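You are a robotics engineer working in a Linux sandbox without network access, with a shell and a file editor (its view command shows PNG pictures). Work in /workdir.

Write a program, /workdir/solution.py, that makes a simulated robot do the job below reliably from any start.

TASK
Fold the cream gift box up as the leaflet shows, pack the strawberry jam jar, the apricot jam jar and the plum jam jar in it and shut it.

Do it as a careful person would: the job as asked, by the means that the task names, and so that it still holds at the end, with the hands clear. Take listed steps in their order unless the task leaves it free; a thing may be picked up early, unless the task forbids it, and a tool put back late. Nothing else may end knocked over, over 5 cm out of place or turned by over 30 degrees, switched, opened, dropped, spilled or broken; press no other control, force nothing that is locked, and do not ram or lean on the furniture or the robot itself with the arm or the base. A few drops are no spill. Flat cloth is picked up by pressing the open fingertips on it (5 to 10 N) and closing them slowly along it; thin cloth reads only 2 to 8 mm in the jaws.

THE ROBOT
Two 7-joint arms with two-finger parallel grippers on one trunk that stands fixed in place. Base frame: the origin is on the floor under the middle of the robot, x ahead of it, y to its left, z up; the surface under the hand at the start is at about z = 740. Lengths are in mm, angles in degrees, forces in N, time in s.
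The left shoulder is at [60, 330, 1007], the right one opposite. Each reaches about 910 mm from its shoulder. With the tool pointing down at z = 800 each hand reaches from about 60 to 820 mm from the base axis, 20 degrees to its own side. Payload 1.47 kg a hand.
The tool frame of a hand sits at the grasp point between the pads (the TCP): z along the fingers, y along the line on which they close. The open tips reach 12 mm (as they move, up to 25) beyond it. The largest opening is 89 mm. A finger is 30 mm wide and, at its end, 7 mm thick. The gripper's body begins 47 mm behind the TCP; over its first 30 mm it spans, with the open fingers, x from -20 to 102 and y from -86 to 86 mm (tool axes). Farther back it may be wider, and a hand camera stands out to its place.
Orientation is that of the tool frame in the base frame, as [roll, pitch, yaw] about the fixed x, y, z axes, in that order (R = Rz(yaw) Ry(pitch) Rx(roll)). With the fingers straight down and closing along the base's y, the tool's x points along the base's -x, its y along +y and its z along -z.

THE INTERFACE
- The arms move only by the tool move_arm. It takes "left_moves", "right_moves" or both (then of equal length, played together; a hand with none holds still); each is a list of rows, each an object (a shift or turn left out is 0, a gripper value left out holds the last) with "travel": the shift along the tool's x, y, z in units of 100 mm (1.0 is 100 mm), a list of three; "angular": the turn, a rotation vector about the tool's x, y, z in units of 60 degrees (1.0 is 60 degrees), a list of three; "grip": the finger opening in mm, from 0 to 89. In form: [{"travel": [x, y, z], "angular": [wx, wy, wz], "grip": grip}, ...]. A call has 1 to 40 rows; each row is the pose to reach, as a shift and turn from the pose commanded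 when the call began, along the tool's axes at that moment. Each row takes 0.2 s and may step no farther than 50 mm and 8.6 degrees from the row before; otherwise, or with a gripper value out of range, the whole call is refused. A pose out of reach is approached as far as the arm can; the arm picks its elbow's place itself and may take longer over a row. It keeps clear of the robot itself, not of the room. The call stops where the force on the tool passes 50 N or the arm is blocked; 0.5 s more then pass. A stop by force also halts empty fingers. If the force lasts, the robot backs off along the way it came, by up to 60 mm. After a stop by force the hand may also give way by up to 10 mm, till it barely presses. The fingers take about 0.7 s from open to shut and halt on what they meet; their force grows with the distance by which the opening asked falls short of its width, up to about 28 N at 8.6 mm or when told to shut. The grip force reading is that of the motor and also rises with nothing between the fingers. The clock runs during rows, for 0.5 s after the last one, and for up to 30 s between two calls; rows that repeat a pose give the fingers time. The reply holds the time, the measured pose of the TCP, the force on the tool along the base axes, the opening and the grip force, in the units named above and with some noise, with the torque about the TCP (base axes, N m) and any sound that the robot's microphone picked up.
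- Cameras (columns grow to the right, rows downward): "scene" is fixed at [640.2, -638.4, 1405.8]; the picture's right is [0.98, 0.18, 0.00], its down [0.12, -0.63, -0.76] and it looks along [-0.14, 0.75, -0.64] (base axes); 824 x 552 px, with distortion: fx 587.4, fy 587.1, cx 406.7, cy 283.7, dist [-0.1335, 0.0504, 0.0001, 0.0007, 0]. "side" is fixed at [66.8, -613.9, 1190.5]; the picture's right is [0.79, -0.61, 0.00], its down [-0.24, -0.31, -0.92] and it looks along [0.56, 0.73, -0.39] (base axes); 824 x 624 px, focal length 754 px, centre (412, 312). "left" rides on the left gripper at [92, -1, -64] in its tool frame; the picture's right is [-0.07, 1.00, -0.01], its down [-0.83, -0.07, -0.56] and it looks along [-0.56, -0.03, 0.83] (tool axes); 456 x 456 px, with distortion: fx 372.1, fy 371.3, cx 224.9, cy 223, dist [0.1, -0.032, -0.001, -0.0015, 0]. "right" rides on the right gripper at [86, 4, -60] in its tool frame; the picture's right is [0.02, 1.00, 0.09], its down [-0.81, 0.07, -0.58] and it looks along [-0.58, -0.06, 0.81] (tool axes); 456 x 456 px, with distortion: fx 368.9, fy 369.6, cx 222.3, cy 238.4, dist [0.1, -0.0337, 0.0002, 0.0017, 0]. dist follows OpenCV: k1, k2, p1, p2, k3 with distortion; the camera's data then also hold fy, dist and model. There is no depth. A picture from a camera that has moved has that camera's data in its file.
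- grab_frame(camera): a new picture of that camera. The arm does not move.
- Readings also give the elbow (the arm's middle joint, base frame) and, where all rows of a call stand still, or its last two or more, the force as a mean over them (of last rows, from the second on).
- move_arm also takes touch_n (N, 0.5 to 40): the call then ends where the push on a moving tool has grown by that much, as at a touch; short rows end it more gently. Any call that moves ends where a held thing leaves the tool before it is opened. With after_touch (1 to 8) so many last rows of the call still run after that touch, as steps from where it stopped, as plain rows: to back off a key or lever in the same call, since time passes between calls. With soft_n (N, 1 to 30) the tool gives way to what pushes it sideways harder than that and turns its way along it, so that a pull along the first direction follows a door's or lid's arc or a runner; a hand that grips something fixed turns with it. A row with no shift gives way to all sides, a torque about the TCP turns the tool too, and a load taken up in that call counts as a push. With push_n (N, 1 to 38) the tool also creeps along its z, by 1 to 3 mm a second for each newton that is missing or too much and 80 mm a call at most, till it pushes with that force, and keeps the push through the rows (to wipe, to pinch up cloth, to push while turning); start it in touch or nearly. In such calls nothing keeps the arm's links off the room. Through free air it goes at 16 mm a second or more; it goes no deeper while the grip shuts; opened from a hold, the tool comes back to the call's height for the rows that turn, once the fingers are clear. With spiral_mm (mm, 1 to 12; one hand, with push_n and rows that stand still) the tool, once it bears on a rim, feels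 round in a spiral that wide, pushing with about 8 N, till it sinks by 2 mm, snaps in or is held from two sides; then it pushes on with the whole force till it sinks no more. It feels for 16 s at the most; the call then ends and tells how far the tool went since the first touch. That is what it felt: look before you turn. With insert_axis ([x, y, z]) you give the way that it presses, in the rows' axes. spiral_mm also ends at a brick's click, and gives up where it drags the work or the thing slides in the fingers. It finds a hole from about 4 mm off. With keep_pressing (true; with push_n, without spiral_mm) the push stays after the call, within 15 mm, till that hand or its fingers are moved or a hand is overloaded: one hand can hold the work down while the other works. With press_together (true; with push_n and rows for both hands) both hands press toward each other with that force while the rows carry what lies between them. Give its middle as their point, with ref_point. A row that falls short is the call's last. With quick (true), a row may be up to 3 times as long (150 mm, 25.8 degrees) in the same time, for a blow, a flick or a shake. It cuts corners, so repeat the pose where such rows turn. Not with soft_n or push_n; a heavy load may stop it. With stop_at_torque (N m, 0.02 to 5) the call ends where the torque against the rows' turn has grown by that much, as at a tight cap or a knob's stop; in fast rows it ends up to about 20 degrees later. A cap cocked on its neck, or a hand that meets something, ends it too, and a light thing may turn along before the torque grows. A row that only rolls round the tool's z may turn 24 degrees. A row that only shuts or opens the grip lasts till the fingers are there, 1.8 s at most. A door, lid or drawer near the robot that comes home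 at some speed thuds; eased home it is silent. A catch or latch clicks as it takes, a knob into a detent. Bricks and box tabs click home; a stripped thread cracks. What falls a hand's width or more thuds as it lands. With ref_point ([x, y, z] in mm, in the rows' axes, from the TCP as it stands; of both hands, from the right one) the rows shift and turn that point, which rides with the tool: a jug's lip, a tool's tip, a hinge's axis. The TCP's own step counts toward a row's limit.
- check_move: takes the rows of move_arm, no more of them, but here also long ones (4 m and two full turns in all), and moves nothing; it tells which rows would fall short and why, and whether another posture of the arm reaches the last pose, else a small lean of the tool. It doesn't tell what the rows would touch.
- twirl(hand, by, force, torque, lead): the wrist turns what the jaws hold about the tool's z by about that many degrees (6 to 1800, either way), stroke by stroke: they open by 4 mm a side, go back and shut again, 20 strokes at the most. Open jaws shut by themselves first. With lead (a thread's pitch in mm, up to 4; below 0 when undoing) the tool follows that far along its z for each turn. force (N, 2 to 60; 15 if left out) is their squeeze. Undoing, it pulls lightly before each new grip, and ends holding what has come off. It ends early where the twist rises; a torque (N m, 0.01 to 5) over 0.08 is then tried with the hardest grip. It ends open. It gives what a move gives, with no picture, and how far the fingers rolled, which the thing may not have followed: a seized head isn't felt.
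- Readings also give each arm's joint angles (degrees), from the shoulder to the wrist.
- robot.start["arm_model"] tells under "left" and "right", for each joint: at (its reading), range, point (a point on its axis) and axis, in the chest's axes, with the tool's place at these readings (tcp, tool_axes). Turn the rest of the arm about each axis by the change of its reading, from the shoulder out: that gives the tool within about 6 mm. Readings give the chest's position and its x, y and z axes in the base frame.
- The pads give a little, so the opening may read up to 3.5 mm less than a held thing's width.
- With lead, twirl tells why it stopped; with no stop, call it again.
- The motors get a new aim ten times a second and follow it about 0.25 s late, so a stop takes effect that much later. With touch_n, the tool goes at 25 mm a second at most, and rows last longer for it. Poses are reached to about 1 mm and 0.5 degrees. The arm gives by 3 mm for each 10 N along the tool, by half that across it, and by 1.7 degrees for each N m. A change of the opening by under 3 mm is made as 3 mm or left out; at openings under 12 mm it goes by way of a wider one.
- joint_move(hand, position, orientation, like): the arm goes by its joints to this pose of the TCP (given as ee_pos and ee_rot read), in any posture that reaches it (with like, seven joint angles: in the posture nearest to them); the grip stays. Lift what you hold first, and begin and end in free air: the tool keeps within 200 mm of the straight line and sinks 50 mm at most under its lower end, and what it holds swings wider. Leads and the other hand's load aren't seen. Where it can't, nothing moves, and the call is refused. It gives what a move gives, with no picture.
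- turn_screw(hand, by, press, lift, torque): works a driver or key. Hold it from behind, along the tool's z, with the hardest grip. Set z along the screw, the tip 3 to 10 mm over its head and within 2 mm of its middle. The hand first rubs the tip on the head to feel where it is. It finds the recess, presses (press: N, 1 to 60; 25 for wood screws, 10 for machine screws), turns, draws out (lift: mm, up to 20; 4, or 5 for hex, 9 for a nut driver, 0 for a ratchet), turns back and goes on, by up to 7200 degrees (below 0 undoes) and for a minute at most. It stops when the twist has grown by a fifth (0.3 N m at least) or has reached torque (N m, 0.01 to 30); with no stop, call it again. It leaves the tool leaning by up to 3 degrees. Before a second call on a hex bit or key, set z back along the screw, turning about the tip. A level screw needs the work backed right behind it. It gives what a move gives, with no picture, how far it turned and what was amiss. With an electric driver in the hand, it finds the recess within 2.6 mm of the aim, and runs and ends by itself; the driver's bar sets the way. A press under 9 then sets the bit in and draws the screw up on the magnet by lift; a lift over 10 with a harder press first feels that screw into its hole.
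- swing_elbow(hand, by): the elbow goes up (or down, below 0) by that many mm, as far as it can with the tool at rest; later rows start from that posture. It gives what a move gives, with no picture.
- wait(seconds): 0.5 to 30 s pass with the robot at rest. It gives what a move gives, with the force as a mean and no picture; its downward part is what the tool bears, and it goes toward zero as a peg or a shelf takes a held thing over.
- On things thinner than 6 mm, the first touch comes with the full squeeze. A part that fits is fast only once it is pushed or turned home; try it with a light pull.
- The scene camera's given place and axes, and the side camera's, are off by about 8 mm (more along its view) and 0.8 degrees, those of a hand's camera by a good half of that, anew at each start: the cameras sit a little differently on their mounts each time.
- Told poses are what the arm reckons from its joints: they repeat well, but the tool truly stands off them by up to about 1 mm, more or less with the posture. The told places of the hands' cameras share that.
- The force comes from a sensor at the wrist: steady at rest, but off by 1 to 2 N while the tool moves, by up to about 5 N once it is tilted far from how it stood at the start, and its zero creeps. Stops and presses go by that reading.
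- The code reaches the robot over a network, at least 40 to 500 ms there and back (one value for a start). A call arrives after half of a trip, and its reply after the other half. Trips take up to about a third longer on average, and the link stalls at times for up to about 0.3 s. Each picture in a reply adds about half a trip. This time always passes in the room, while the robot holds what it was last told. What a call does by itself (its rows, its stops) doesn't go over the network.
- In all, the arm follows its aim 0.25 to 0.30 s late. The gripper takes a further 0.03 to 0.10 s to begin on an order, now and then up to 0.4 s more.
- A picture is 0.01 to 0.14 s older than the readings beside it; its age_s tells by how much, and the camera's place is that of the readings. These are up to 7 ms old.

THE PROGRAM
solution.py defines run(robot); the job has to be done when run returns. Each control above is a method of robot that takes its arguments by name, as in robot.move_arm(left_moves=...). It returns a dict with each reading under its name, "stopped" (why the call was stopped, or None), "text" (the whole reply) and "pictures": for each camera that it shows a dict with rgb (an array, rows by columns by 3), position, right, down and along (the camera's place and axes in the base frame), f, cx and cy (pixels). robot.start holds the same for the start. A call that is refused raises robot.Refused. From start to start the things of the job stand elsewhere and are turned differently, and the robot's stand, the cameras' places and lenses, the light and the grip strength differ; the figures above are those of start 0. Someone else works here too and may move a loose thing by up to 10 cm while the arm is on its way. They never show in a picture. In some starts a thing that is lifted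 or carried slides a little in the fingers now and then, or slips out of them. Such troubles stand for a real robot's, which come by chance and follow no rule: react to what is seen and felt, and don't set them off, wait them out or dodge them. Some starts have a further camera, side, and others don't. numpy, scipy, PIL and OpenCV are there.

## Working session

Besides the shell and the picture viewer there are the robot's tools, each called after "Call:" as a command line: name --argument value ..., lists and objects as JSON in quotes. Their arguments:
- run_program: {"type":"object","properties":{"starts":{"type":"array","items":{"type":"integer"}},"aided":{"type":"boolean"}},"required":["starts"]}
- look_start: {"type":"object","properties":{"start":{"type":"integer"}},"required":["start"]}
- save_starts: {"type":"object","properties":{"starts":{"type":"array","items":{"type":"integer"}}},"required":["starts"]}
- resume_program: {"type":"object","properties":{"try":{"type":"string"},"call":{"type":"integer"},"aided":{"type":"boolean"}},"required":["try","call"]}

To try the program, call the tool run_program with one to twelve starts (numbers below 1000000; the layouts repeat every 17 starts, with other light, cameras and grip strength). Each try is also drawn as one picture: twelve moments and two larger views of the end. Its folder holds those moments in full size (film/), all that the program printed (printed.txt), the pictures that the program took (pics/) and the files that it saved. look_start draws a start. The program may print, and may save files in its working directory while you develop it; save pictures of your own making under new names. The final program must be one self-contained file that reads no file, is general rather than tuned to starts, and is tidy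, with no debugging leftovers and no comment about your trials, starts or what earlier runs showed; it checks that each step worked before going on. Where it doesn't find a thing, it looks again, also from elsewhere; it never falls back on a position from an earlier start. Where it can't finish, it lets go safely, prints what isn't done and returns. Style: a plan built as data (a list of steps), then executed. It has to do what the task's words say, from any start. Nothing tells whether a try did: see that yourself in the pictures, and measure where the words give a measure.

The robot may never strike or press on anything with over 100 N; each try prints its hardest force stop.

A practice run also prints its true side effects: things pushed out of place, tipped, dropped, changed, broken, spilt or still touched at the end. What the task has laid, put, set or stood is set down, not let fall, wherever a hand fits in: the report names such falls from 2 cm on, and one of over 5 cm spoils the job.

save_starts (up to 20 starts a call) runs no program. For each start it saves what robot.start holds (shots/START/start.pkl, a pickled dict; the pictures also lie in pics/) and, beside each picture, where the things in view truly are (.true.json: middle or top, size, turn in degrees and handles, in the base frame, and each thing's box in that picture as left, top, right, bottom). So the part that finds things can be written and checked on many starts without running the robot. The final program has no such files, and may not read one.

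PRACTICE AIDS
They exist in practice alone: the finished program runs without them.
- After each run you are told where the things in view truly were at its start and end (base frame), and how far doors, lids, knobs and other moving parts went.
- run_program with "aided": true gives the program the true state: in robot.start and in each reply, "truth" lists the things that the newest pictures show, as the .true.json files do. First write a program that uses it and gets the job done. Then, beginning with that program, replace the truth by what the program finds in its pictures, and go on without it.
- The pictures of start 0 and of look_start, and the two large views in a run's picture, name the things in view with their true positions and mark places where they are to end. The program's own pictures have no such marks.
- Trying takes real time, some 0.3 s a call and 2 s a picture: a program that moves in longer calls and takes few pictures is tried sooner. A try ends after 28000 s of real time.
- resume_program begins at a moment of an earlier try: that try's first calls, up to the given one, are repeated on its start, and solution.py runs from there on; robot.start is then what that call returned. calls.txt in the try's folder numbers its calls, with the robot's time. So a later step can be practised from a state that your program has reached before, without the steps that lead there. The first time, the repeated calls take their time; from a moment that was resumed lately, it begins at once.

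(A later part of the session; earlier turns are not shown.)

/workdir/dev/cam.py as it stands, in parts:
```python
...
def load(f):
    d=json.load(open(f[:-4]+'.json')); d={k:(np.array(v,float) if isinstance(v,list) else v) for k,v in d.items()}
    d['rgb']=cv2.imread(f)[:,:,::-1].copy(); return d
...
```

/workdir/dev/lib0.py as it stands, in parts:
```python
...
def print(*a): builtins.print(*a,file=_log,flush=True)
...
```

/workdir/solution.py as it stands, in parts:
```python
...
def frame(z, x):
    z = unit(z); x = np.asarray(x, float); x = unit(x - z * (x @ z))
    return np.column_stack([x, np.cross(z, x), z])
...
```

View /workdir/dev/v/a.png

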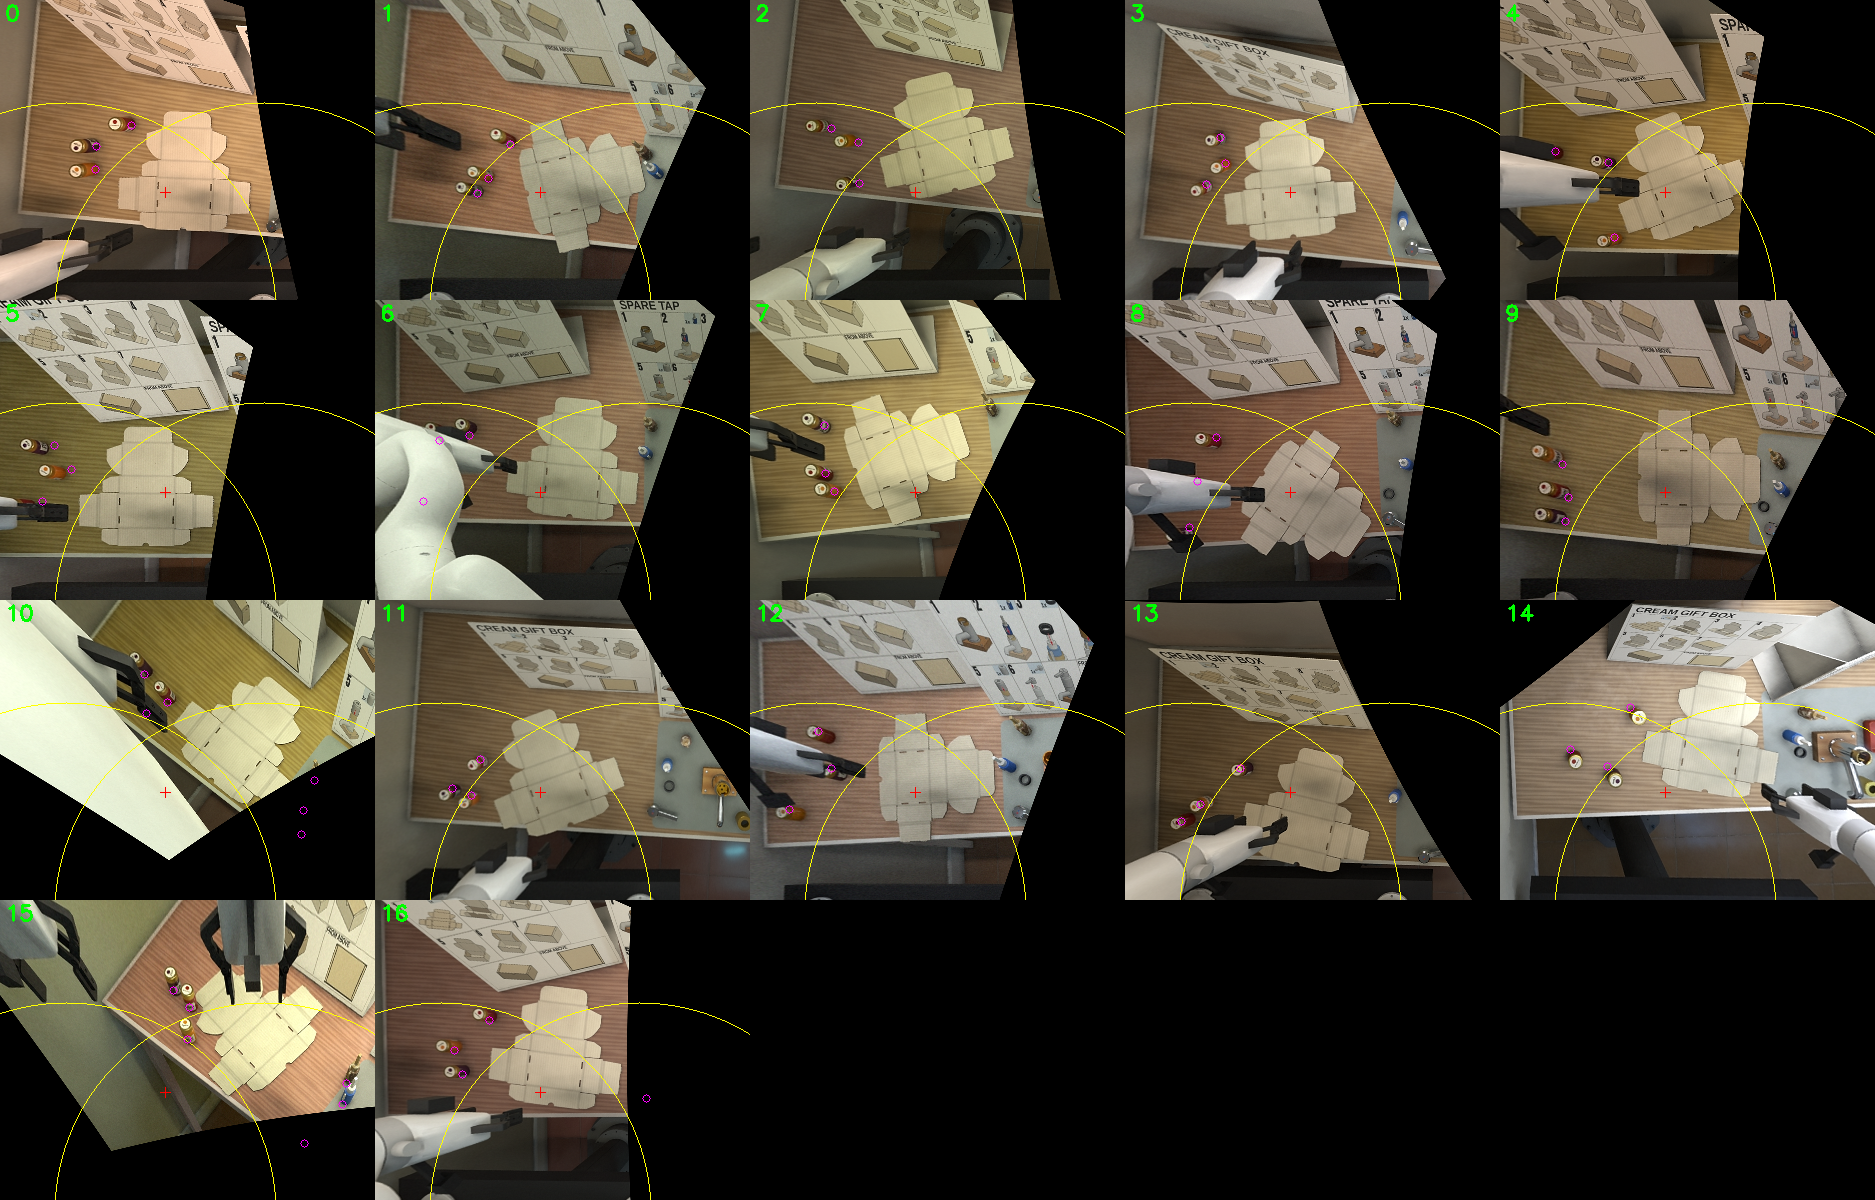

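```bash
cd /workdir; df -h . | tail -1; du -sh runs; python3 - <<'E'
import pickle,numpy as np
for i in list(range(0,17))+[27,32]:
    s=pickle.load(open(f'shots/{i}/start.pkl','rb'))
    print(i,*[(np.round(s[h+'_ee_pos']).astype(int).tolist(),np.round(s[h+'_ee_rot']).astype(int).tolist(),np.round(s[h+'_joint angles'])[[0,2,6]].astype(int).tolist()) for h in ('left','right')],'side' in s['pictures'])
print([k for k in s]); print({k:(v if k!='rgb' else v.shape) for k,v in s['pictures']['left'].items()})
E
tail -1 runs/045_start0/states.txt | cut -c1-900; grep -h "stopped': '" runs/03[0-9]*/states.txt | grep -o "'stopped': '[^']*'" | sed -E 's/[0-9.]+/N/g' | sort | uniq -c
```

```text
/dev/vda        252G  1.9G   80G   3% /
251M	runs
0 ([426, 288, 1039], [-180, 0, -180], [21, -12, -169]) ([443, -133, 1010], [180, 0, -180], [56, -27, -149]) True
1 ([574, 242, 984], [180, 0, -180], [-15, 27, -167]) ([436, -155, 1056], [180, 0, -180], [66, -36, -147]) True
2 ([420, 194, 1034], [-180, 0, -180], [29, -7, -157]) ([442, -136, 1046], [180, 0, 180], [65, -34, -147]) True
3 ([491, 374, 996], [180, 0, -180], [-74, 61, 160]) ([451, -101, 1031], [180, 0, 180], [27, 4, -150]) True
4 ([524, 368, 981], [-180, 0, 180], [-98, 82, 153]) ([447, -119, 1039], [-180, 0, -180], [43, -13, -150]) True
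5 ([387, 435, 1086], [180, 0, -180], [-45, 21, 152]) ([391, -24, 1069], [180, 0, -180], [61, -18, -136]) True
6 ([491, 383, 1064], [-180, 0, 180], [-74, 58, 159]) ([457, -72, 1030], [180, 0, -180], [27, 6, -147]) True
7 ([435, 449, 1026], [180, 0, 180], [-50, 28, 154]) ([462, 7, 1006], [180, 0, 180], [32, 8, -139]) True
8 ([487, 379, 1034], [-180, 0, -180], [-65, 52, 162]) ([454, -92, 987], [180, 0, -180], [25, 6, -149]) True
9 ([443, 434, 1085], [-180, 0, 180], [-80, 50, 145]) ([463, -4, 1018], [180, 0, 180], [22, 18, -139]) True
10 ([441, 142, 993], [-180, 0, -180], [38, -11, -152]) ([395, -241, 1070], [-180, 0, 180], [64, -36, -146]) True
11 ([470, 366, 1023], [180, 0, -180], [-70, 55, 157]) ([448, -118, 1040], [-180, 0, 180], [43, -13, -150]) True
12 ([505, 435, 1041], [-180, 0, -180], [-66, 50, 162]) ([458, -66, 981], [-180, 0, -180], [28, 6, -146]) True
13 ([383, 372, 1056], [-180, 0, -180], [-46, 28, 156]) ([455, -86, 991], [-180, 0, -180], [26, 6, -148]) True
14 ([408, 219, 1056], [-180, 0, -180], [31, -11, -158]) ([627, -174, 972], [180, 0, -180], [-28, 61, -145]) True
15 ([390, 36, 1048], [180, 0, 180], [38, 4, -139]) ([424, -314, 1012], [180, 0, 180], [79, -56, -141]) True
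16 ([519, 376, 983], [180, 0, -180], [-11, 5, 174]) ([448, -115, 1021], [-180, 0, 180], [35, -6, -150]) True
27 ([433, 163, 1005], [180, 0, 180], [50, -24, -151]) ([548, -286, 987], [180, 0, 180], [110, -85, -145]) True
32 ([452, 100, 1036], [-180, 0, -180], [30, 0, -150]) ([410, -340, 1062], [180, 0, 180], [68, -48, -150]) True
['stopped', 'text', 'time', 'left_ee_pos', 'left_ee_rot', 'left_force', 'left_ft_torque', 'left_grip_width', 'left_grasp_force', 'left_joint angles', 'left_elbow', 'right_ee_pos', 'right_ee_rot', 'right_force', 'right_ft_torque', 'right_grip_width', 'right_grasp_force', 'right_joint angles', 'right_elbow', 'chest position', 'chest axes', 'pictures', 'arm_model']
{'position': array([ 365.8,   94.4, 1101.5]), 'right': array([0.0654, 0.9966, 0.0519]), 'down': array([ 0.821 , -0.0834,  0.5647]), 'along': array([ 0.567 ,  0.0057, -0.8237]), 'f': 351.5, 'cx': 229.8, 'cy': 225.3, 'fy': 351.0, 'dist': array([ 0.0897, -0.0287,  0.0004, -0.0005,  0.    ]), 'model': 'radial', 'age_s': 0.042, 'rgb': (456, 456, 3)}
{'stopped': None, 'time': 500.0, 'left_ee_pos': [532.5, -15.5, 792.9], 'left_ee_rot': [179.9, 50.0, 45.5], 'left_force': [-2.1, -1.6, 1.2], 'left_mean force': [-2.07, -1.5, 1.21], 'left_ft_torque': [0.22, -0.35, 0.03], 'left_grip_width': 0.0, 'left_grasp_force': 21.7, 'left_joint angles': [25.1, 51.9, -7.7, 77.2, 50.2, 83.6, 43.5], 'left_elbow': [301.1, 225.0, 1146.9], 'right_ee_pos': [410.8, -183.9, 915.5], 'right_ee_rot': [172.0, 0.2, -92.5], 'right_force': [-0.2, 0.2, 0.3], 'right_mean force': [-0.12, 0.14, 0.08], 'right_ft_torque': [-0.03, -0.04, 0.01], 'right_grip_width': 48.1, 'right_grasp_force': 0.1, 'right_joint angles': [84.1, -16.6, -60.3, 133.0, -11.7, 63.0, 124.3], 'right_elbow': [99.2, -392.9, 1295.0], 'chest position': [0.1, -0.1, 1007.0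], 'chest axes': [[1.0, 0.0, 0.0], [0.0, 1.0, 0.0], [0.0, 0.0, 1.0]], 'truth': [{'name': 'cream gift box', 'centre': [447.0, -70.0, 742.0]
      1 'stopped': 'stopped in row N (left hand): the held thing left the tool; the commanded pose is now the measured one'
      3 'stopped': 'stopped in row N (right hand): the held thing left the tool; the commanded pose is now the measured one'
```

```bash
mkdir -p /workdir/src; cd /workdir; cat > src/a_base.py <<'E'
"""Fold a cardboard gift box, pack three jam jars in it and shut it.

Lengths are in mm, angles in degrees, forces in N. The box frame has its origin
on the table under the middle of the box's base, with X to the right, Y toward
the lid and Z up. Hand movements are written for the right hand in that frame
and are mirrored for the left hand. The steps of the job are listed in PLAN.
"""
import re
from collections import namedtuple

import cv2
import numpy as np
from scipy import ndimage
from scipy.spatial.transform import Rotation

LEFT, RIGHT = "left", "right"
HANDS = (LEFT, RIGHT)
SIGN = {LEFT: -1, RIGHT: 1}
OTHER = {LEFT: RIGHT, RIGHT: LEFT}
EX, EY, EZ = np.eye(3)


class Setback(Exception):
    """A step went wrong."""


# ---------------------------------------------------------------- geometry

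def vec(*values):
    return np.array(values, float)


def unit(v):
    return np.asarray(v, float) / np.linalg.norm(v, axis=-1, keepdims=True)


def sind(angle):
    return np.sin(np.radians(angle))


def cosd(angle):
    return np.cos(np.radians(angle))


def wrap(angle):
    return (angle + 180) % 360 - 180


def heading(azimuth):
    return vec(cosd(azimuth), sind(azimuth), 0)


def azimuth_of(v):
    return np.degrees(np.arctan2(v[1], v[0]))


def rot(axis, angle):
    x, y, z = unit(axis)
    cross = np.array([[0, -z, y], [z, 0, -x], [-y, x, 0]])
    return np.eye(3) + sind(angle) * cross + (1 - cosd(angle)) * cross @ cross


def down(azimuth):
    """Fingers straight down, with the hand's camera toward the azimuth."""
    x = heading(azimuth)
    return np.column_stack([x, np.cross(-EZ, x), -EZ])


def lean(axes, azimuth, angle):
    """Tilt a hand so that its wrist goes toward the azimuth."""
    return rot(heading(azimuth + 90), angle) @ axes


def swung(point, axes, pivot, axis, angle):
    """A point and orientation, turned about a hinge."""
    turn = rot(axis, angle)
    return vec(*pivot) + turn @ (vec(*point) - pivot), turn @ axes


def finger_reach(opening):
    """How far the fingertips stand beyond the TCP."""
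    return np.sqrt(55 ** 2 - (opening / 2 - 9) ** 2) - 30


# ---------------------------------------------------------------- the robot

Pose = namedtuple("Pose", "position axes opening")


class Kinematics:
    """Forward and inverse kinematics of one arm."""

    def __init__(self, start, hand):
        model, chest = start["arm_model"][hand], vec(*start["chest position"])
        self.home = np.array(model["at"])
        self.points = np.array(model["point"]) + chest
        self.joint_axes = unit(model["axis"])
        self.tcp = vec(*model["tcp"]) + chest
        self.tool = Rotation.from_matrix(np.transpose(model["tool_axes"])).as_matrix()
        self.shoulder = self.points[0]
        self.roll_sign = np.sign(self.joint_axes[6] @ self.tool[:, 2])

    def forward(self, joints):
        """The TCP, the tool's axes, and a point and the axis of each joint."""
        turn, shift, points, axes = np.eye(3), np.zeros(3), [], []
        for point, axis, angle in zip(self.points, self.joint_axes, joints - self.home):
            points.append(turn @ point + shift)
            axes.append(turn @ axis)
            own = rot(axis, angle)
            shift = shift + turn @ (point - own @ point)
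            turn = turn @ own
        return turn @ self.tcp + shift, turn @ self.tool, np.array(points), np.array(axes)

    def inverse(self, position, axes):
        """Joint angles with the elbow up, and by how much they miss the pose."""
        wrist = position - 247 * axes[:, 2] - self.shoulder
        joints = vec(azimuth_of(wrist) * self.joint_axes[0][2], 10, 0, 100, 0, 70, 0)
        free = [0, 1, 3, 4, 5]
        for _ in range(30):
            tcp, tool, points, spins = self.forward(joints)
            error = np.r_[position - tcp, 300 * np.cross(tool[:, 2], axes[:, 2])]
            if np.linalg.norm(error) < 0.1:
                break
            tilts = spins - np.outer(spins @ tool[:, 2], tool[:, 2])
            jacobian = np.vstack([np.cross(spins, tcp - points).T, 300 * tilts.T])[:, free]
            step = np.degrees(np.linalg.solve(jacobian.T @ jacobian + 100 * np.eye(5), jacobian.T @ error))
            joints[free] += step * min(1, 20 / np.abs(step).max())
        joints[6] = azimuth_of((tool[:, 0] @ axes[:, 0], np.cross(tool[:, 0], axes[:, 0]) @ spins[6]))
        return joints, np.linalg.norm(error)


class Rig:
    """Both arms, driven along poses in the base frame."""

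    MAX_ROWS = 40

    def __init__(self, robot, start):
        self.robot = robot
        self.reply = robot.start
        self.arms = {hand: Kinematics(start, hand) for hand in HANDS}
        self.aim = {hand: self.pose(hand) for hand in HANDS}
        self.clicks = 0

    def pose(self, hand):
        axes = Rotation.from_euler("xyz", self.reply[hand + "_ee_rot"], degrees=True).as_matrix()
        return Pose(vec(*self.reply[hand + "_ee_pos"]), axes, self.reply[hand + "_grip_width"])

    def joints(self, hand):
        return vec(*self.reply[hand + "_joint angles"])

    def force(self, hand):
        return vec(*self.reply.get(hand + "_mean force", self.reply[hand + "_force"]))

    def adopt_measured_pose(self, hand):
        self.aim[hand] = self.pose(hand)._replace(opening=self.aim[hand].opening)

    def move(self, paths, step=40, turn=8, rest=0, **options):
        """Follow one list of poses per hand. Returns why the arms stopped early, or None."""
        rows = self._interpolate(paths, step, turn)
        rows += rows[-1:] * rest
        while rows:
            batch = rows[:self.MAX_ROWS]
            moves = {hand + "_moves": [self._relative(hand, row[hand]) for row in batch] for hand in paths}
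            self.reply = self.robot.move_arm(**moves, **options)
            self.clicks += str(self.reply.get("heard")).count("click")
            self.aim.update(batch[-1])
            stopped, done = self.reply["stopped"], len(batch)
            if stopped or "push_n" in options:
                for hand in paths:
                    self.adopt_measured_pose(hand)
            if stopped:
                row = re.search(r"row (\d+)", stopped)
                if "held thing left" not in stopped:
                    return stopped
                done = max(1, int(row.group(1)) - 1) if row else done
                rest_of_paths = {hand: [row[hand] for row in rows[done:]] for hand in paths}
                rows, done = self._interpolate(rest_of_paths, step + 1, turn + 0.5), 0
            rows = rows[done:]
        return None

    def travel(self, goals, quick=True):
        """Go through free air, rolling each wrist the way that its range allows."""
        paths = {hand: self._route(hand, goal) for hand, goal in goals.items()}
        pace = dict(step=70, turn=20, quick=True) if quick else {}
        stopped = self.move(paths, rest=1, **pace)
        for hand, goal in goals.items():
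            miss = np.linalg.norm(self.pose(hand).position - goal.position)
            if miss > 3:
                self.adopt_measured_pose(hand)
            if stopped or miss > 25:
                raise Setback(stopped or f"the {hand} hand did not get to its place")

    def _route(self, hand, goal):
        arm, start = self.arms[hand], self.aim[hand]
        normal = np.cross(start.axes[:, 2], goal.axes[:, 2]) + 1e-9
        tilt = azimuth_of((start.axes[:, 2] @ goal.axes[:, 2], np.linalg.norm(normal)))
        roll = azimuth_of(((rot(normal, tilt) @ start.axes).T @ goal.axes)[:, 0])
        needed = (arm.inverse(goal.position, goal.axes)[0][6] - self.joints(hand)[6]) * arm.roll_sign
        roll += 360 * np.round((needed - roll) / 360)
        return [Pose(start.position + t * (goal.position - start.position),
                     rot(normal, t * tilt) @ start.axes @ rot(EZ, t * roll),
                     start.opening + t * (goal.opening - start.opening)) for t in (1 / 3, 2 / 3, 1)]

    def _interpolate(self, paths, step, turn):
        rows, here = [], {hand: self.aim[hand] for hand in paths}
        for goals in zip(*paths.values()):
            there = dict(zip(paths, goals))
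            shifts = {hand: there[hand].position - here[hand].position for hand in paths}
            turns = {hand: Rotation.from_matrix(here[hand].axes.T @ there[hand].axes).as_rotvec()
                     for hand in paths}
            count = max(max(np.linalg.norm(shifts[hand]) / step, np.degrees(np.linalg.norm(turns[hand])) / turn)
                        for hand in paths)
            for t in np.linspace(0, 1, max(1, int(np.ceil(count))) + 1)[1:]:
                rows.append({hand: Pose(here[hand].position + t * shifts[hand],
                                        here[hand].axes @ Rotation.from_rotvec(t * turns[hand]).as_matrix(),
                                        (1 - t) * here[hand].opening + t * there[hand].opening)
                             for hand in paths})
            here = there
        return rows

    def _relative(self, hand, pose):
        position, axes, _ = self.aim[hand]
        return {"travel": (axes.T @ (pose.position - position) / 100).tolist(),
                "angular": (Rotation.from_matrix(axes.T @ pose.axes).as_rotvec(degrees=True) / 60).tolist(),
                "grip": float(np.clip(pose.opening, 0, 89))}
E
cat > dev/s1.py <<'E'

import pickle
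def run(robot):
    rig=Rig(robot,robot.start); log=[]
    def pic(c):
        if c not in robot.start['pictures']: return
        r=robot.grab_frame(camera=c); log.append((c,{k:v for k,v in r.items() if k not in('pictures','text')}))
    for i,(x,y,az) in enumerate(((340,200,180),(470,190,90),(480,190,0),(330,330,-90))):
        rig.travel({h:Pose(vec(x,-SIGN[h]*y,1060),down(az*SIGN[h]),89) for h in HANDS})
        for c in HANDS: pic(c)
    pic('scene'); pic('side')
    pickle.dump(log,open('shots.pkl','wb'))
E
cat src/a_base.py dev/s1.py > solution.py
```

```text
(no output)
```

Call:
run_program --starts '[1,2,3,7,8,10,12,13,14,15]' --aided true

```text
start 1: the program ran to its end; ended at 13 s after 14 calls; force stops 0; side effects: none; picture: runs/046_start1/film.png
truly, at the start (base frame, mm): cream gift box middle [474.0, -67.0, 737.0], turned -167.0 degrees; strawberry jam jar middle [620.0, 97.0, 754.0], turned -87.0 degrees; cream gift box inside top [475.0, -71.0, 738.0], turned -167.0 degrees; apricot jam jar middle [505.0, 171.0, 754.0], turned 65.0 degrees; plum jam jar middle [455.0, 208.0, 754.0], turned -17.0 degrees; cream gift box left front ear middle [567.0, 40.0, 737.0], turned to -0.0 degrees (shut 90.0, open 0.0); cream gift box back wall middle [493.0, -151.0, 737.0], turned to 0.0 degrees (shut 90.0, open 0.0); cream gift box right back ear middle [381.0, -175.0, 737.0], turned to -0.0 degrees (shut 90.0, open 0.0); cream gift box right outer wall middle [354.0, -95.0, 737.0], turned to -0.0 degrees (shut 90.0, open 0.0); cream gift box right lid wing middle [411.0, -257.0, 737.0], turned to 0.0 degrees (shut 90.0, open 0.0); cream gift box lid middle [512.0, -233.0, 737.0], turned to -0.0 degrees (shut 90.0, open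 0.0); cream gift box right wall top middle [323.0, -102.0, 737.0], turned to -0.0 degrees (shut 90.0, open 0.0); cream gift box right inner wall middle [292.0, -109.0, 737.0], turned to -0.0 degrees (shut 90.0, open 0.0); cream gift box front wall middle [455.0, 16.0, 737.0], turned to 0.0 degrees (shut 90.0, open 0.0); cream gift box left back ear middle [605.0, -124.0, 737.0], turned to -0.0 degrees (shut 90.0, open 0.0); cream gift box right front ear middle [343.0, -11.0, 737.0], turned to 0.0 degrees (shut 90.0, open 0.0)
truly, at the end (base frame, mm): cream gift box middle [474.0, -67.0, 737.0], turned -167.0 degrees; strawberry jam jar middle [620.0, 97.0, 754.0], turned -87.0 degrees; cream gift box inside top [475.0, -71.0, 738.0], turned -167.0 degrees; apricot jam jar middle [505.0, 171.0, 754.0], turned 65.0 degrees; plum jam jar middle [455.0, 208.0, 754.0], turned -17.0 degrees; mixer handle middle [340.0, -451.0, 752.0], turned 31.0 degrees; cream gift box right lid wing middle [411.0, -257.0, 737.0], turned to 0.0 degrees (shut 90.0, open 0.0); thrust ring middle [430.0, -432.0, 740.0], turned -153.0 degrees; new cartridge middle [513.0, -393.0, 774.0], turned -44.0 degrees; cream gift box right back ear middle [381.0, -175.0, 737.0], turned to -0.0 degrees (shut 90.0, open 0.0); cream gift box tuck flap middle [530.0, -311.0, 737.0], turned to 0.0 degrees (shut 90.0, open 0.0); cream gift box lid middle [512.0, -233.0, 737.0], turned to -0.0 degrees (shut 90.0, open 0.0); cartridge middle [574.0, -356.0, 774.0], turned -99.0 degrees; cream gift box right inner wall middle [292.0, -109.0, 737.0], turned to -0.0 degrees (shut 90.0, open 0.0); cream gift box right wall top middle [323.0, -102.0, 737.0], turned to -0.0 degrees (shut 90.0, open 0.0); cream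 gift box right outer wall middle [354.0, -95.0, 737.0], turned to -0.0 degrees (shut 90.0, open 0.0)
truly, parts that move: cream gift box left front ear turns from 90 (shut) to 0 (open) degrees: -0 at the start, -0 to -0 on the way, -0 at the end; cream gift box back wall turns from 90 (shut) to 0 (open) degrees: 0 at the start, 0 to 0 on the way, 0 at the end; cream gift box right back ear turns from 90 (shut) to 0 (open) degrees: -0 at the start, -0 to -0 on the way, -0 at the end; cream gift box right outer wall turns from 90 (shut) to 0 (open) degrees: -0 at the start, -0 to -0 on the way, -0 at the end; cream gift box right lid wing turns from 90 (shut) to 0 (open) degrees: 0 at the start, 0 to 0 on the way, 0 at the end; cream gift box lid turns from 90 (shut) to 0 (open) degrees: -0 at the start, -0 to -0 on the way, -0 at the end; cream gift box right wall top turns from 90 (shut) to 0 (open) degrees: -0 at the start, -0 to -0 on the way, -0 at the end; cream gift box right inner wall turns from 90 (shut) to 0 (open) degrees: -0 at the start, -0 to -0 on the way, -0 at the end

start 2: the program crashed; ended at 1 s after 1 calls; force stops 0; side effects: none; picture: runs/046_start2/film.png
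truly, at the start (base frame, mm): cream gift box middle [570.0, -127.0, 740.0], turned -76.0 degrees; strawberry jam jar middle [673.0, 277.0, 759.0], turned 6.0 degrees; cream gift box inside top [574.0, -126.0, 741.0], turned -76.0 degrees; apricot jam jar middle [625.0, 189.0, 759.0], turned -159.0 degrees; plum jam jar middle [490.0, 185.0, 759.0], turned 67.0 degrees; cream gift box front wall middle [487.0, -147.0, 740.0], turned to 0.0 degrees (shut 90.0, open 0.0); cream gift box left front ear middle [461.0, -35.0, 740.0], turned to -0.0 degrees (shut 90.0, open 0.0); cream gift box right front ear middle [515.0, -258.0, 740.0], turned to -0.0 degrees (shut 90.0, open 0.0); cream gift box left inner wall middle [526.0, 55.0, 740.0], turned to 0.0 degrees (shut 90.0, open 0.0); cream gift box left outer wall middle [541.0, -8.0, 740.0], turned to -0.0 degrees (shut 90.0, open 0.0); cream gift box left wall top middle [533.0, 24.0, 740.0], turned to 0.0 degrees (shut 90.0, open 0.0); cream gift box right outer wall middle [599.0, -246.0, 740.0], turned to -0.0 degrees (shut 90.0, open 0.0); cream gift box back wall middle [653.0, -106.0, 740.0], turned to -0.0 degrees (shut 90.0, open 0.0); cream gift box right wall top middle [606.0, -277.0, 740.0], turned to 0.0 degrees (shut 90.0, open 0.0); cream gift box left back ear middle [624.0, 5.0, 740.0], turned to 0.0 degrees (shut 90.0, open 0.0); cream gift box right inner wall middle [614.0, -308.0, 740.0], turned to 0.0 degrees (shut 90.0, open 0.0)
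truly, at the end (base frame, mm): cream gift box middle [570.0, -127.0, 740.0], turned -76.0 degrees; strawberry jam jar middle [673.0, 277.0, 759.0], turned 6.0 degrees; cream gift box inside top [574.0, -126.0, 741.0], turned -76.0 degrees; apricot jam jar middle [625.0, 189.0, 759.0], turned -159.0 degrees; plum jam jar middle [490.0, 185.0, 759.0], turned 67.0 degrees; cream gift box front wall middle [487.0, -147.0, 740.0], turned to 0.0 degrees (shut 90.0, open 0.0); cream gift box right front ear middle [515.0, -258.0, 740.0], turned to -0.0 degrees (shut 90.0, open 0.0); cream gift box left front ear middle [461.0, -35.0, 740.0], turned to -0.0 degrees (shut 90.0, open 0.0); cream gift box left inner wall middle [526.0, 55.0, 740.0], turned to 0.0 degrees (shut 90.0, open 0.0); cream gift box left wall top middle [533.0, 24.0, 740.0], turned to 0.0 degrees (shut 90.0, open 0.0); cream gift box right outer wall middle [599.0, -246.0, 740.0], turned to -0.0 degrees (shut 90.0, open 0.0); cream gift box left outer wall middle [541.0, -8.0, 740.0], turned to -0.0 degrees (shut 90.0, open 0.0); cream gift box right wall top middle [606.0, -277.0, 740.0], turned to 0.0 degrees (shut 90.0, open 0.0); mixer handle middle [453.0, -468.0, 757.0], turned 8.0 degrees; cream gift box right inner wall middle [614.0, -308.0, 740.0], turned to 0.0 degrees (shut 90.0, open 0.0); cream gift box back wall middle [653.0, -106.0, 740.0], turned to -0.0 degrees (shut 90.0, open 0.0)
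truly, parts that move: cream gift box front wall turns from 90 (shut) to 0 (open) degrees: 0 at the start, 0 to 0 on the way, 0 at the end; cream gift box left front ear turns from 90 (shut) to 0 (open) degrees: -0 at the start, -0 to -0 on the way, -0 at the end; cream gift box right front ear turns from 90 (shut) to 0 (open) degrees: -0 at the start, -0 to -0 on the way, -0 at the end; cream gift box left inner wall turns from 90 (shut) to 0 (open) degrees: 0 at the start, 0 to 0 on the way, 0 at the end; cream gift box left outer wall turns from 90 (shut) to 0 (open) degrees: -0 at the start, -0 to -0 on the way, -0 at the end; cream gift box left wall top turns from 90 (shut) to 0 (open) degrees: 0 at the start, 0 to 0 on the way, 0 at the end; cream gift box right outer wall turns from 90 (shut) to 0 (open) degrees: -0 at the start, -0 to -0 on the way, -0 at the end; cream gift box back wall turns from 90 (shut) to 0 (open) degrees: -0 at the start, -0 to -0 on the way, -0 at the end
Traceback (most recent call last):
  File "solution.py", line 234, in run
    rig.travel({h:Pose(vec(x,-SIGN[h]*y,1060),down(az*SIGN[h]),89) for h in HANDS})
    ~~~~~~~~~~^^^^^^^^^^^^^^^^^^^^^^^^^^^^^^^^^^^^^^^^^^^^^^^^^^^^^^^^^^^^^^^^^^^^^
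  File "solution.py", line 191, in travel
    raise Setback(stopped or f"the {hand} hand did not get to its place")
<run_path>.Setback: stopped in row 4 (left hand): the arm was blocked; the commanded pose is now the measured one

start 3: the program ran to its end; ended at 18 s after 14 calls; force stops 0; side effects: none; picture: runs/046_start3/film.png
truly, at the start (base frame, mm): cream gift box middle [428.0, -1.0, 748.0], turned -84.0 degrees; strawberry jam jar middle [484.0, 277.0, 767.0], turned 33.0 degrees; cream gift box inside top [432.0, -1.0, 750.0], turned -84.0 degrees; apricot jam jar middle [556.0, 214.0, 767.0], turned -111.0 degrees; plum jam jar middle [643.0, 232.0, 767.0], turned -16.0 degrees; cream gift box right outer wall middle [440.0, -123.0, 748.0], turned to -0.0 degrees (shut 90.0, open 0.0); cream gift box right wall top middle [443.0, -156.0, 748.0], turned to 0.0 degrees (shut 90.0, open 0.0); cream gift box right back ear middle [523.0, -107.0, 748.0], turned to 0.0 degrees (shut 90.0, open 0.0); cream gift box right inner wall middle [446.0, -187.0, 748.0], turned to 0.0 degrees (shut 90.0, open 0.0); cream gift box right front ear middle [356.0, -124.0, 748.0], turned to -0.0 degrees (shut 90.0, open 0.0); cream gift box back wall middle [513.0, 7.0, 748.0], turned to -0.0 degrees (shut 90.0, open 0.0); cream gift box front wall middle [343.0, -10.0, 748.0], turned to 0.0 degrees (shut 90.0, open 0.0); cream gift box left inner wall middle [410.0, 184.0, 748.0], turned to 0.0 degrees (shut 90.0, open 0.0); cream gift box right lid wing middle [608.0, -88.0, 748.0], turned to 0.0 degrees (shut 90.0, open 0.0); cream gift box lid middle [597.0, 15.0, 748.0], turned to -0.0 degrees (shut 90.0, open 0.0); cream gift box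 left wall top middle [413.0, 153.0, 748.0], turned to 0.0 degrees (shut 90.0, open 0.0)
truly, at the end (base frame, mm): cream gift box middle [428.0, -1.0, 748.0], turned -84.0 degrees; strawberry jam jar middle [484.0, 277.0, 767.0], turned 33.0 degrees; cream gift box inside top [432.0, -1.0, 750.0], turned -84.0 degrees; apricot jam jar middle [556.0, 214.0, 767.0], turned -111.0 degrees; plum jam jar middle [643.0, 232.0, 767.0], turned -16.0 degrees; new cartridge middle [383.0, -376.0, 786.0], turned -67.0 degrees; mixer handle middle [284.0, -441.0, 765.0], turned -5.0 degrees; thrust ring middle [369.0, -444.0, 752.0], turned -48.0 degrees; cream gift box left inner wall middle [410.0, 184.0, 748.0], turned to 0.0 degrees (shut 90.0, open 0.0); cream gift box right inner wall middle [446.0, -187.0, 748.0], turned to 0.0 degrees (shut 90.0, open 0.0); cream gift box left wall top middle [413.0, 153.0, 748.0], turned to 0.0 degrees (shut 90.0, open 0.0); cream gift box right front ear middle [356.0, -124.0, 748.0], turned to -0.0 degrees (shut 90.0, open 0.0); cream gift box right wall top middle [443.0, -156.0, 748.0], turned to 0.0 degrees (shut 90.0, open 0.0); cream gift box left front ear middle [333.0, 105.0, 748.0], turned to -0.0 degrees (shut 90.0, open 0.0); cream gift box left outer wall middle [416.0, 120.0, 748.0], turned to -0.0 degrees (shut 90.0, open 0.0); cream gift box right outer wall middle [440.0, -123.0, 748.0], turned to -0.0 degrees (shut 90.0, open 0.0)
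truly, parts that move: cream gift box right outer wall turns from 90 (shut) to 0 (open) degrees: -0 at the start, -0 to -0 on the way, -0 at the end; cream gift box right wall top turns from 90 (shut) to 0 (open) degrees: 0 at the start, 0 to 0 on the way, 0 at the end; cream gift box right back ear turns from 90 (shut) to 0 (open) degrees: 0 at the start, 0 to 0 on the way, 0 at the end; cream gift box right inner wall turns from 90 (shut) to 0 (open) degrees: 0 at the start, 0 to 0 on the way, 0 at the end; cream gift box right front ear turns from 90 (shut) to 0 (open) degrees: -0 at the start, -0 to -0 on the way, -0 at the end; cream gift box back wall turns from 90 (shut) to 0 (open) degrees: -0 at the start, -0 to -0 on the way, -0 at the end; cream gift box front wall turns from 90 (shut) to 0 (open) degrees: 0 at the start, 0 to 0 on the way, 0 at the end; cream gift box left inner wall turns from 90 (shut) to 0 (open) degrees: 0 at the start, 0 to 0 on the way, 0 at the end

start 7: the program crashed; ended at 5 s after 1 calls; force stops 0; side effects: none; picture: runs/046_start7/film.png
truly, at the start (base frame, mm): cream gift box middle [569.0, 92.0, 744.0], turned -162.0 degrees; strawberry jam jar middle [521.0, 297.0, 762.0], turned 81.0 degrees; cream gift box inside top [570.0, 89.0, 746.0], turned -162.0 degrees; apricot jam jar middle [462.0, 267.0, 762.0], turned -169.0 degrees; plum jam jar middle [683.0, 302.0, 762.0], turned -32.0 degrees; cream gift box right back ear middle [486.0, -23.0, 744.0], turned to 0.0 degrees (shut 90.0, open 0.0); cream gift box right outer wall middle [452.0, 54.0, 744.0], turned to -0.0 degrees (shut 90.0, open 0.0); cream gift box right wall top middle [421.0, 44.0, 744.0], turned to 0.0 degrees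 (shut 90.0, open 0.0); cream gift box right inner wall middle [391.0, 34.0, 744.0], turned to 0.0 degrees (shut 90.0, open 0.0); cream gift box right lid wing middle [523.0, -102.0, 744.0], turned to 0.0 degrees (shut 90.0, open 0.0); cream gift box back wall middle [595.0, 11.0, 744.0], turned to -0.0 degrees (shut 90.0, open 0.0); cream gift box right front ear middle [433.0, 137.0, 744.0], turned to -0.0 degrees (shut 90.0, open 0.0); cream gift box lid middle [621.0, -69.0, 744.0], turned to -0.0 degrees (shut 90.0, open 0.0); cream gift box front wall middle [542.0, 173.0, 744.0], turned to 0.0 degrees (shut 90.0, open 0.0); cream gift box tuck flap middle [646.0, -145.0, 744.0], turned to -0.0 degrees (shut 90.0, open 0.0); cream gift box left back ear middle [704.0, 48.0, 744.0], turned to 0.0 degrees (shut 90.0, open 0.0)
truly, at the end (base frame, mm): cream gift box middle [569.0, 92.0, 744.0], turned -162.0 degrees; strawberry jam jar middle [521.0, 297.0, 762.0], turned 81.0 degrees; cream gift box inside top [570.0, 89.0, 746.0], turned -162.0 degrees; apricot jam jar middle [462.0, 267.0, 762.0], turned -169.0 degrees; plum jam jar middle [683.0, 302.0, 762.0], turned -32.0 degrees; mixer handle middle [458.0, -293.0, 760.0], turned -31.0 degrees; cream gift box right front ear middle [433.0, 137.0, 744.0], turned to -0.0 degrees (shut 90.0, open 0.0); cream gift box right inner wall middle [391.0, 34.0, 744.0], turned to 0.0 degrees (shut 90.0, open 0.0); cream gift box right wall top middle [421.0, 44.0, 744.0], turned to 0.0 degrees (shut 90.0, open 0.0); cream gift box right outer wall middle [452.0, 54.0, 744.0], turned to -0.0 degrees (shut 90.0, open 0.0); cream gift box right lid wing middle [523.0, -102.0, 744.0], turned to 0.0 degrees (shut 90.0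, open 0.0); cream gift box front wall middle [542.0, 173.0, 744.0], turned to 0.0 degrees (shut 90.0, open 0.0); cream gift box right back ear middle [486.0, -23.0, 744.0], turned to 0.0 degrees (shut 90.0, open 0.0); new cartridge middle [576.0, -338.0, 782.0], turned -82.0 degrees; thrust ring middle [509.0, -383.0, 748.0], turned -122.0 degrees; cream gift box lid middle [621.0, -69.0, 744.0], turned to -0.0 degrees (shut 90.0, open 0.0)
truly, parts that move: cream gift box right back ear turns from 90 (shut) to 0 (open) degrees: 0 at the start, 0 to 0 on the way, 0 at the end; cream gift box right outer wall turns from 90 (shut) to 0 (open) degrees: -0 at the start, -0 to -0 on the way, -0 at the end; cream gift box right wall top turns from 90 (shut) to 0 (open) degrees: 0 at the start, 0 to 0 on the way, 0 at the end; cream gift box right inner wall turns from 90 (shut) to 0 (open) degrees: 0 at the start, 0 to 0 on the way, 0 at the end; cream gift box right lid wing turns from 90 (shut) to 0 (open) degrees: 0 at the start, 0 to 0 on the way, 0 at the end; cream gift box back wall turns from 90 (shut) to 0 (open) degrees: -0 at the start, -0 to -0 on the way, -0 at the end; cream gift box right front ear turns from 90 (shut) to 0 (open) degrees: -0 at the start, -0 to -0 on the way, -0 at the end; cream gift box lid turns from 90 (shut) to 0 (open) degrees: -0 at the start, -0 to -0 on the way, -0 at the end
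Traceback (most recent call last):
  File "solution.py", line 234, in run
    rig.travel({h:Pose(vec(x,-SIGN[h]*y,1060),down(az*SIGN[h]),89) for h in HANDS})
    ~~~~~~~~~~^^^^^^^^^^^^^^^^^^^^^^^^^^^^^^^^^^^^^^^^^^^^^^^^^^^^^^^^^^^^^^^^^^^^^
  File "solution.py", line 191, in travel
    raise Setback(stopped or f"the {hand} hand did not get to its place")
<run_path>.Setback: stopped in row 19 (left hand): the arm was blocked; the commanded pose is now the measured one

start 8: the program ran to its end; ended at 16 s after 14 calls; force stops 0; side effects: none; picture: runs/046_start8/film.png
truly, at the start (base frame, mm): cream gift box middle [473.0, -3.0, 742.0], turned 145.0 degrees; strawberry jam jar middle [641.0, 244.0, 760.0], turned -116.0 degrees; cream gift box inside top [471.0, -6.0, 743.0], turned 145.0 degrees; apricot jam jar middle [494.0, 310.0, 760.0], turned 77.0 degrees; plum jam jar middle [342.0, 334.0, 760.0], turned -30.0 degrees; cream gift box back wall middle [424.0, -73.0, 742.0], turned to -0.0 degrees (shut 90.0, open 0.0); cream gift box left back ear middle [520.0, -137.0, 742.0], turned to 0.0 degrees (shut 90.0, open 0.0); cream gift box lid middle [377.0, -142.0, 742.0], turned to -0.0 degrees (shut 90.0, open 0.0); cream gift box left lid wing middle [461.0, -202.0, 742.0], turned to 0.0 degrees (shut 90.0, open 0.0); cream gift box left outer wall middle [574.0, -72.0, 742.0], turned to -0.0 degrees (shut 90.0, open 0.0); cream gift box left wall top middle [601.0, -91.0, 742.0], turned to 0.0 degrees (shut 90.0, open 0.0); cream gift box right back ear middle [331.0, -7.0, 742.0], turned to -0.0 degrees (shut 90.0, open 0.0); cream gift box right lid wing middle [291.0, -85.0, 742.0], turned to 0.0 degrees (shut 90.0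, open 0.0); cream gift box tuck flap middle [331.0, -208.0, 742.0], turned to -0.0 degrees (shut 90.0, open 0.0); cream gift box front wall middle [521.0, 67.0, 742.0], turned to 0.0 degrees (shut 90.0, open 0.0); cream gift box left inner wall middle [627.0, -109.0, 742.0], turned to 0.0 degrees (shut 90.0, open 0.0)
truly, at the end (base frame, mm): cream gift box middle [473.0, -3.0, 742.0], turned 145.0 degrees; strawberry jam jar middle [641.0, 244.0, 760.0], turned -116.0 degrees; cream gift box inside top [471.0, -6.0, 743.0], turned 145.0 degrees; apricot jam jar middle [494.0, 310.0, 760.0], turned 77.0 degrees; plum jam jar middle [342.0, 334.0, 760.0], turned -30.0 degrees; mixer handle middle [371.0, -363.0, 758.0], turned -28.0 degrees; cream gift box tuck flap middle [331.0, -208.0, 742.0], turned to -0.0 degrees (shut 90.0, open 0.0); thrust ring middle [466.0, -325.0, 745.0], turned -132.0 degrees; cream gift box left lid wing middle [461.0, -202.0, 742.0], turned to 0.0 degrees (shut 90.0, open 0.0); cream gift box lid middle [377.0, -142.0, 742.0], turned to -0.0 degrees (shut 90.0, open 0.0); new cartridge middle [558.0, -389.0, 779.0], turned -138.0 degrees; cream gift box right front ear middle [426.0, 132.0, 742.0], turned to -0.0 degrees (shut 90.0, open 0.0); cream gift box right inner wall middle [319.0, 103.0, 742.0], turned to 0.0 degrees (shut 90.0, open 0.0); cream gift box right wall top middle [346.0, 85.0, 742.0], turned to -0.0 degrees (shut 90.0, open 0.0); cream gift box right lid wing middle [291.0, -85.0, 742.0], turned to 0.0 degrees (shut 90.0, open 0.0); cream gift box right outer wall middle [372.0, 67.0, 742.0], turned to -0.0 degrees (shut 90.0, open 0.0)
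truly, parts that move: cream gift box back wall turns from 90 (shut) to 0 (open) degrees: -0 at the start, -0 to -0 on the way, -0 at the end; cream gift box left back ear turns from 90 (shut) to 0 (open) degrees: 0 at the start, 0 to 0 on the way, 0 at the end; cream gift box lid turns from 90 (shut) to 0 (open) degrees: -0 at the start, -0 to -0 on the way, -0 at the end; cream gift box left lid wing turns from 90 (shut) to 0 (open) degrees: 0 at the start, 0 to 0 on the way, 0 at the end; cream gift box left outer wall turns from 90 (shut) to 0 (open) degrees: -0 at the start, -0 to -0 on the way, -0 at the end; cream gift box left wall top turns from 90 (shut) to 0 (open) degrees: 0 at the start, 0 to 0 on the way, 0 at the end; cream gift box right back ear turns from 90 (shut) to 0 (open) degrees: -0 at the start, -0 to -0 on the way, -0 at the end; cream gift box right lid wing turns from 90 (shut) to 0 (open) degrees: 0 at the start, 0 to 0 on the way, 0 at the end

start 10: the program ran to its end; ended at 10 s after 14 calls; force stops 0; side effects: none; picture: runs/046_start10/film.png
truly, at the start (base frame, mm): cream gift box middle [574.0, -215.0, 740.0], turned -130.0 degrees; strawberry jam jar middle [760.0, -7.0, 757.0], turned 33.0 degrees; cream gift box inside top [577.0, -217.0, 741.0], turned -130.0 degrees; apricot jam jar middle [723.0, 61.0, 757.0], turned -89.0 degrees; plum jam jar middle [851.0, 70.0, 757.0], turned -149.0 degrees; cream gift box right front ear middle [436.0, -249.0, 740.0], turned to -0.0 degrees (shut 90.0, open 0.0); cream gift box right outer wall middle [496.0, -309.0, 740.0], turned to 0.1 degrees (shut 90.0, open 0.0); cream gift box right wall top middle [475.0, -334.0, 740.0], turned to 0.0 degrees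 (shut 90.0, open 0.0); cream gift box right inner wall middle [455.0, -358.0, 740.0], turned to 0.0 degrees (shut 90.0, open 0.0); cream gift box front wall middle [508.0, -160.0, 740.0], turned to 0.0 degrees (shut 90.0, open 0.0); cream gift box left front ear middle [582.0, -72.0, 740.0], turned to 0.0 degrees (shut 90.0, open 0.0); mixer handle middle [320.0, -456.0, 754.0], turned -40.0 degrees; cream gift box right back ear middle [565.0, -357.0, 740.0], turned to -0.0 degrees (shut 90.0, open 0.0); thrust ring middle [400.0, -460.0, 743.0], turned -145.0 degrees; cream gift box back wall middle [640.0, -269.0, 740.0], turned to -0.0 degrees (shut 90.0, open 0.0); cartridge middle [497.0, -499.0, 777.0], turned -140.0 degrees
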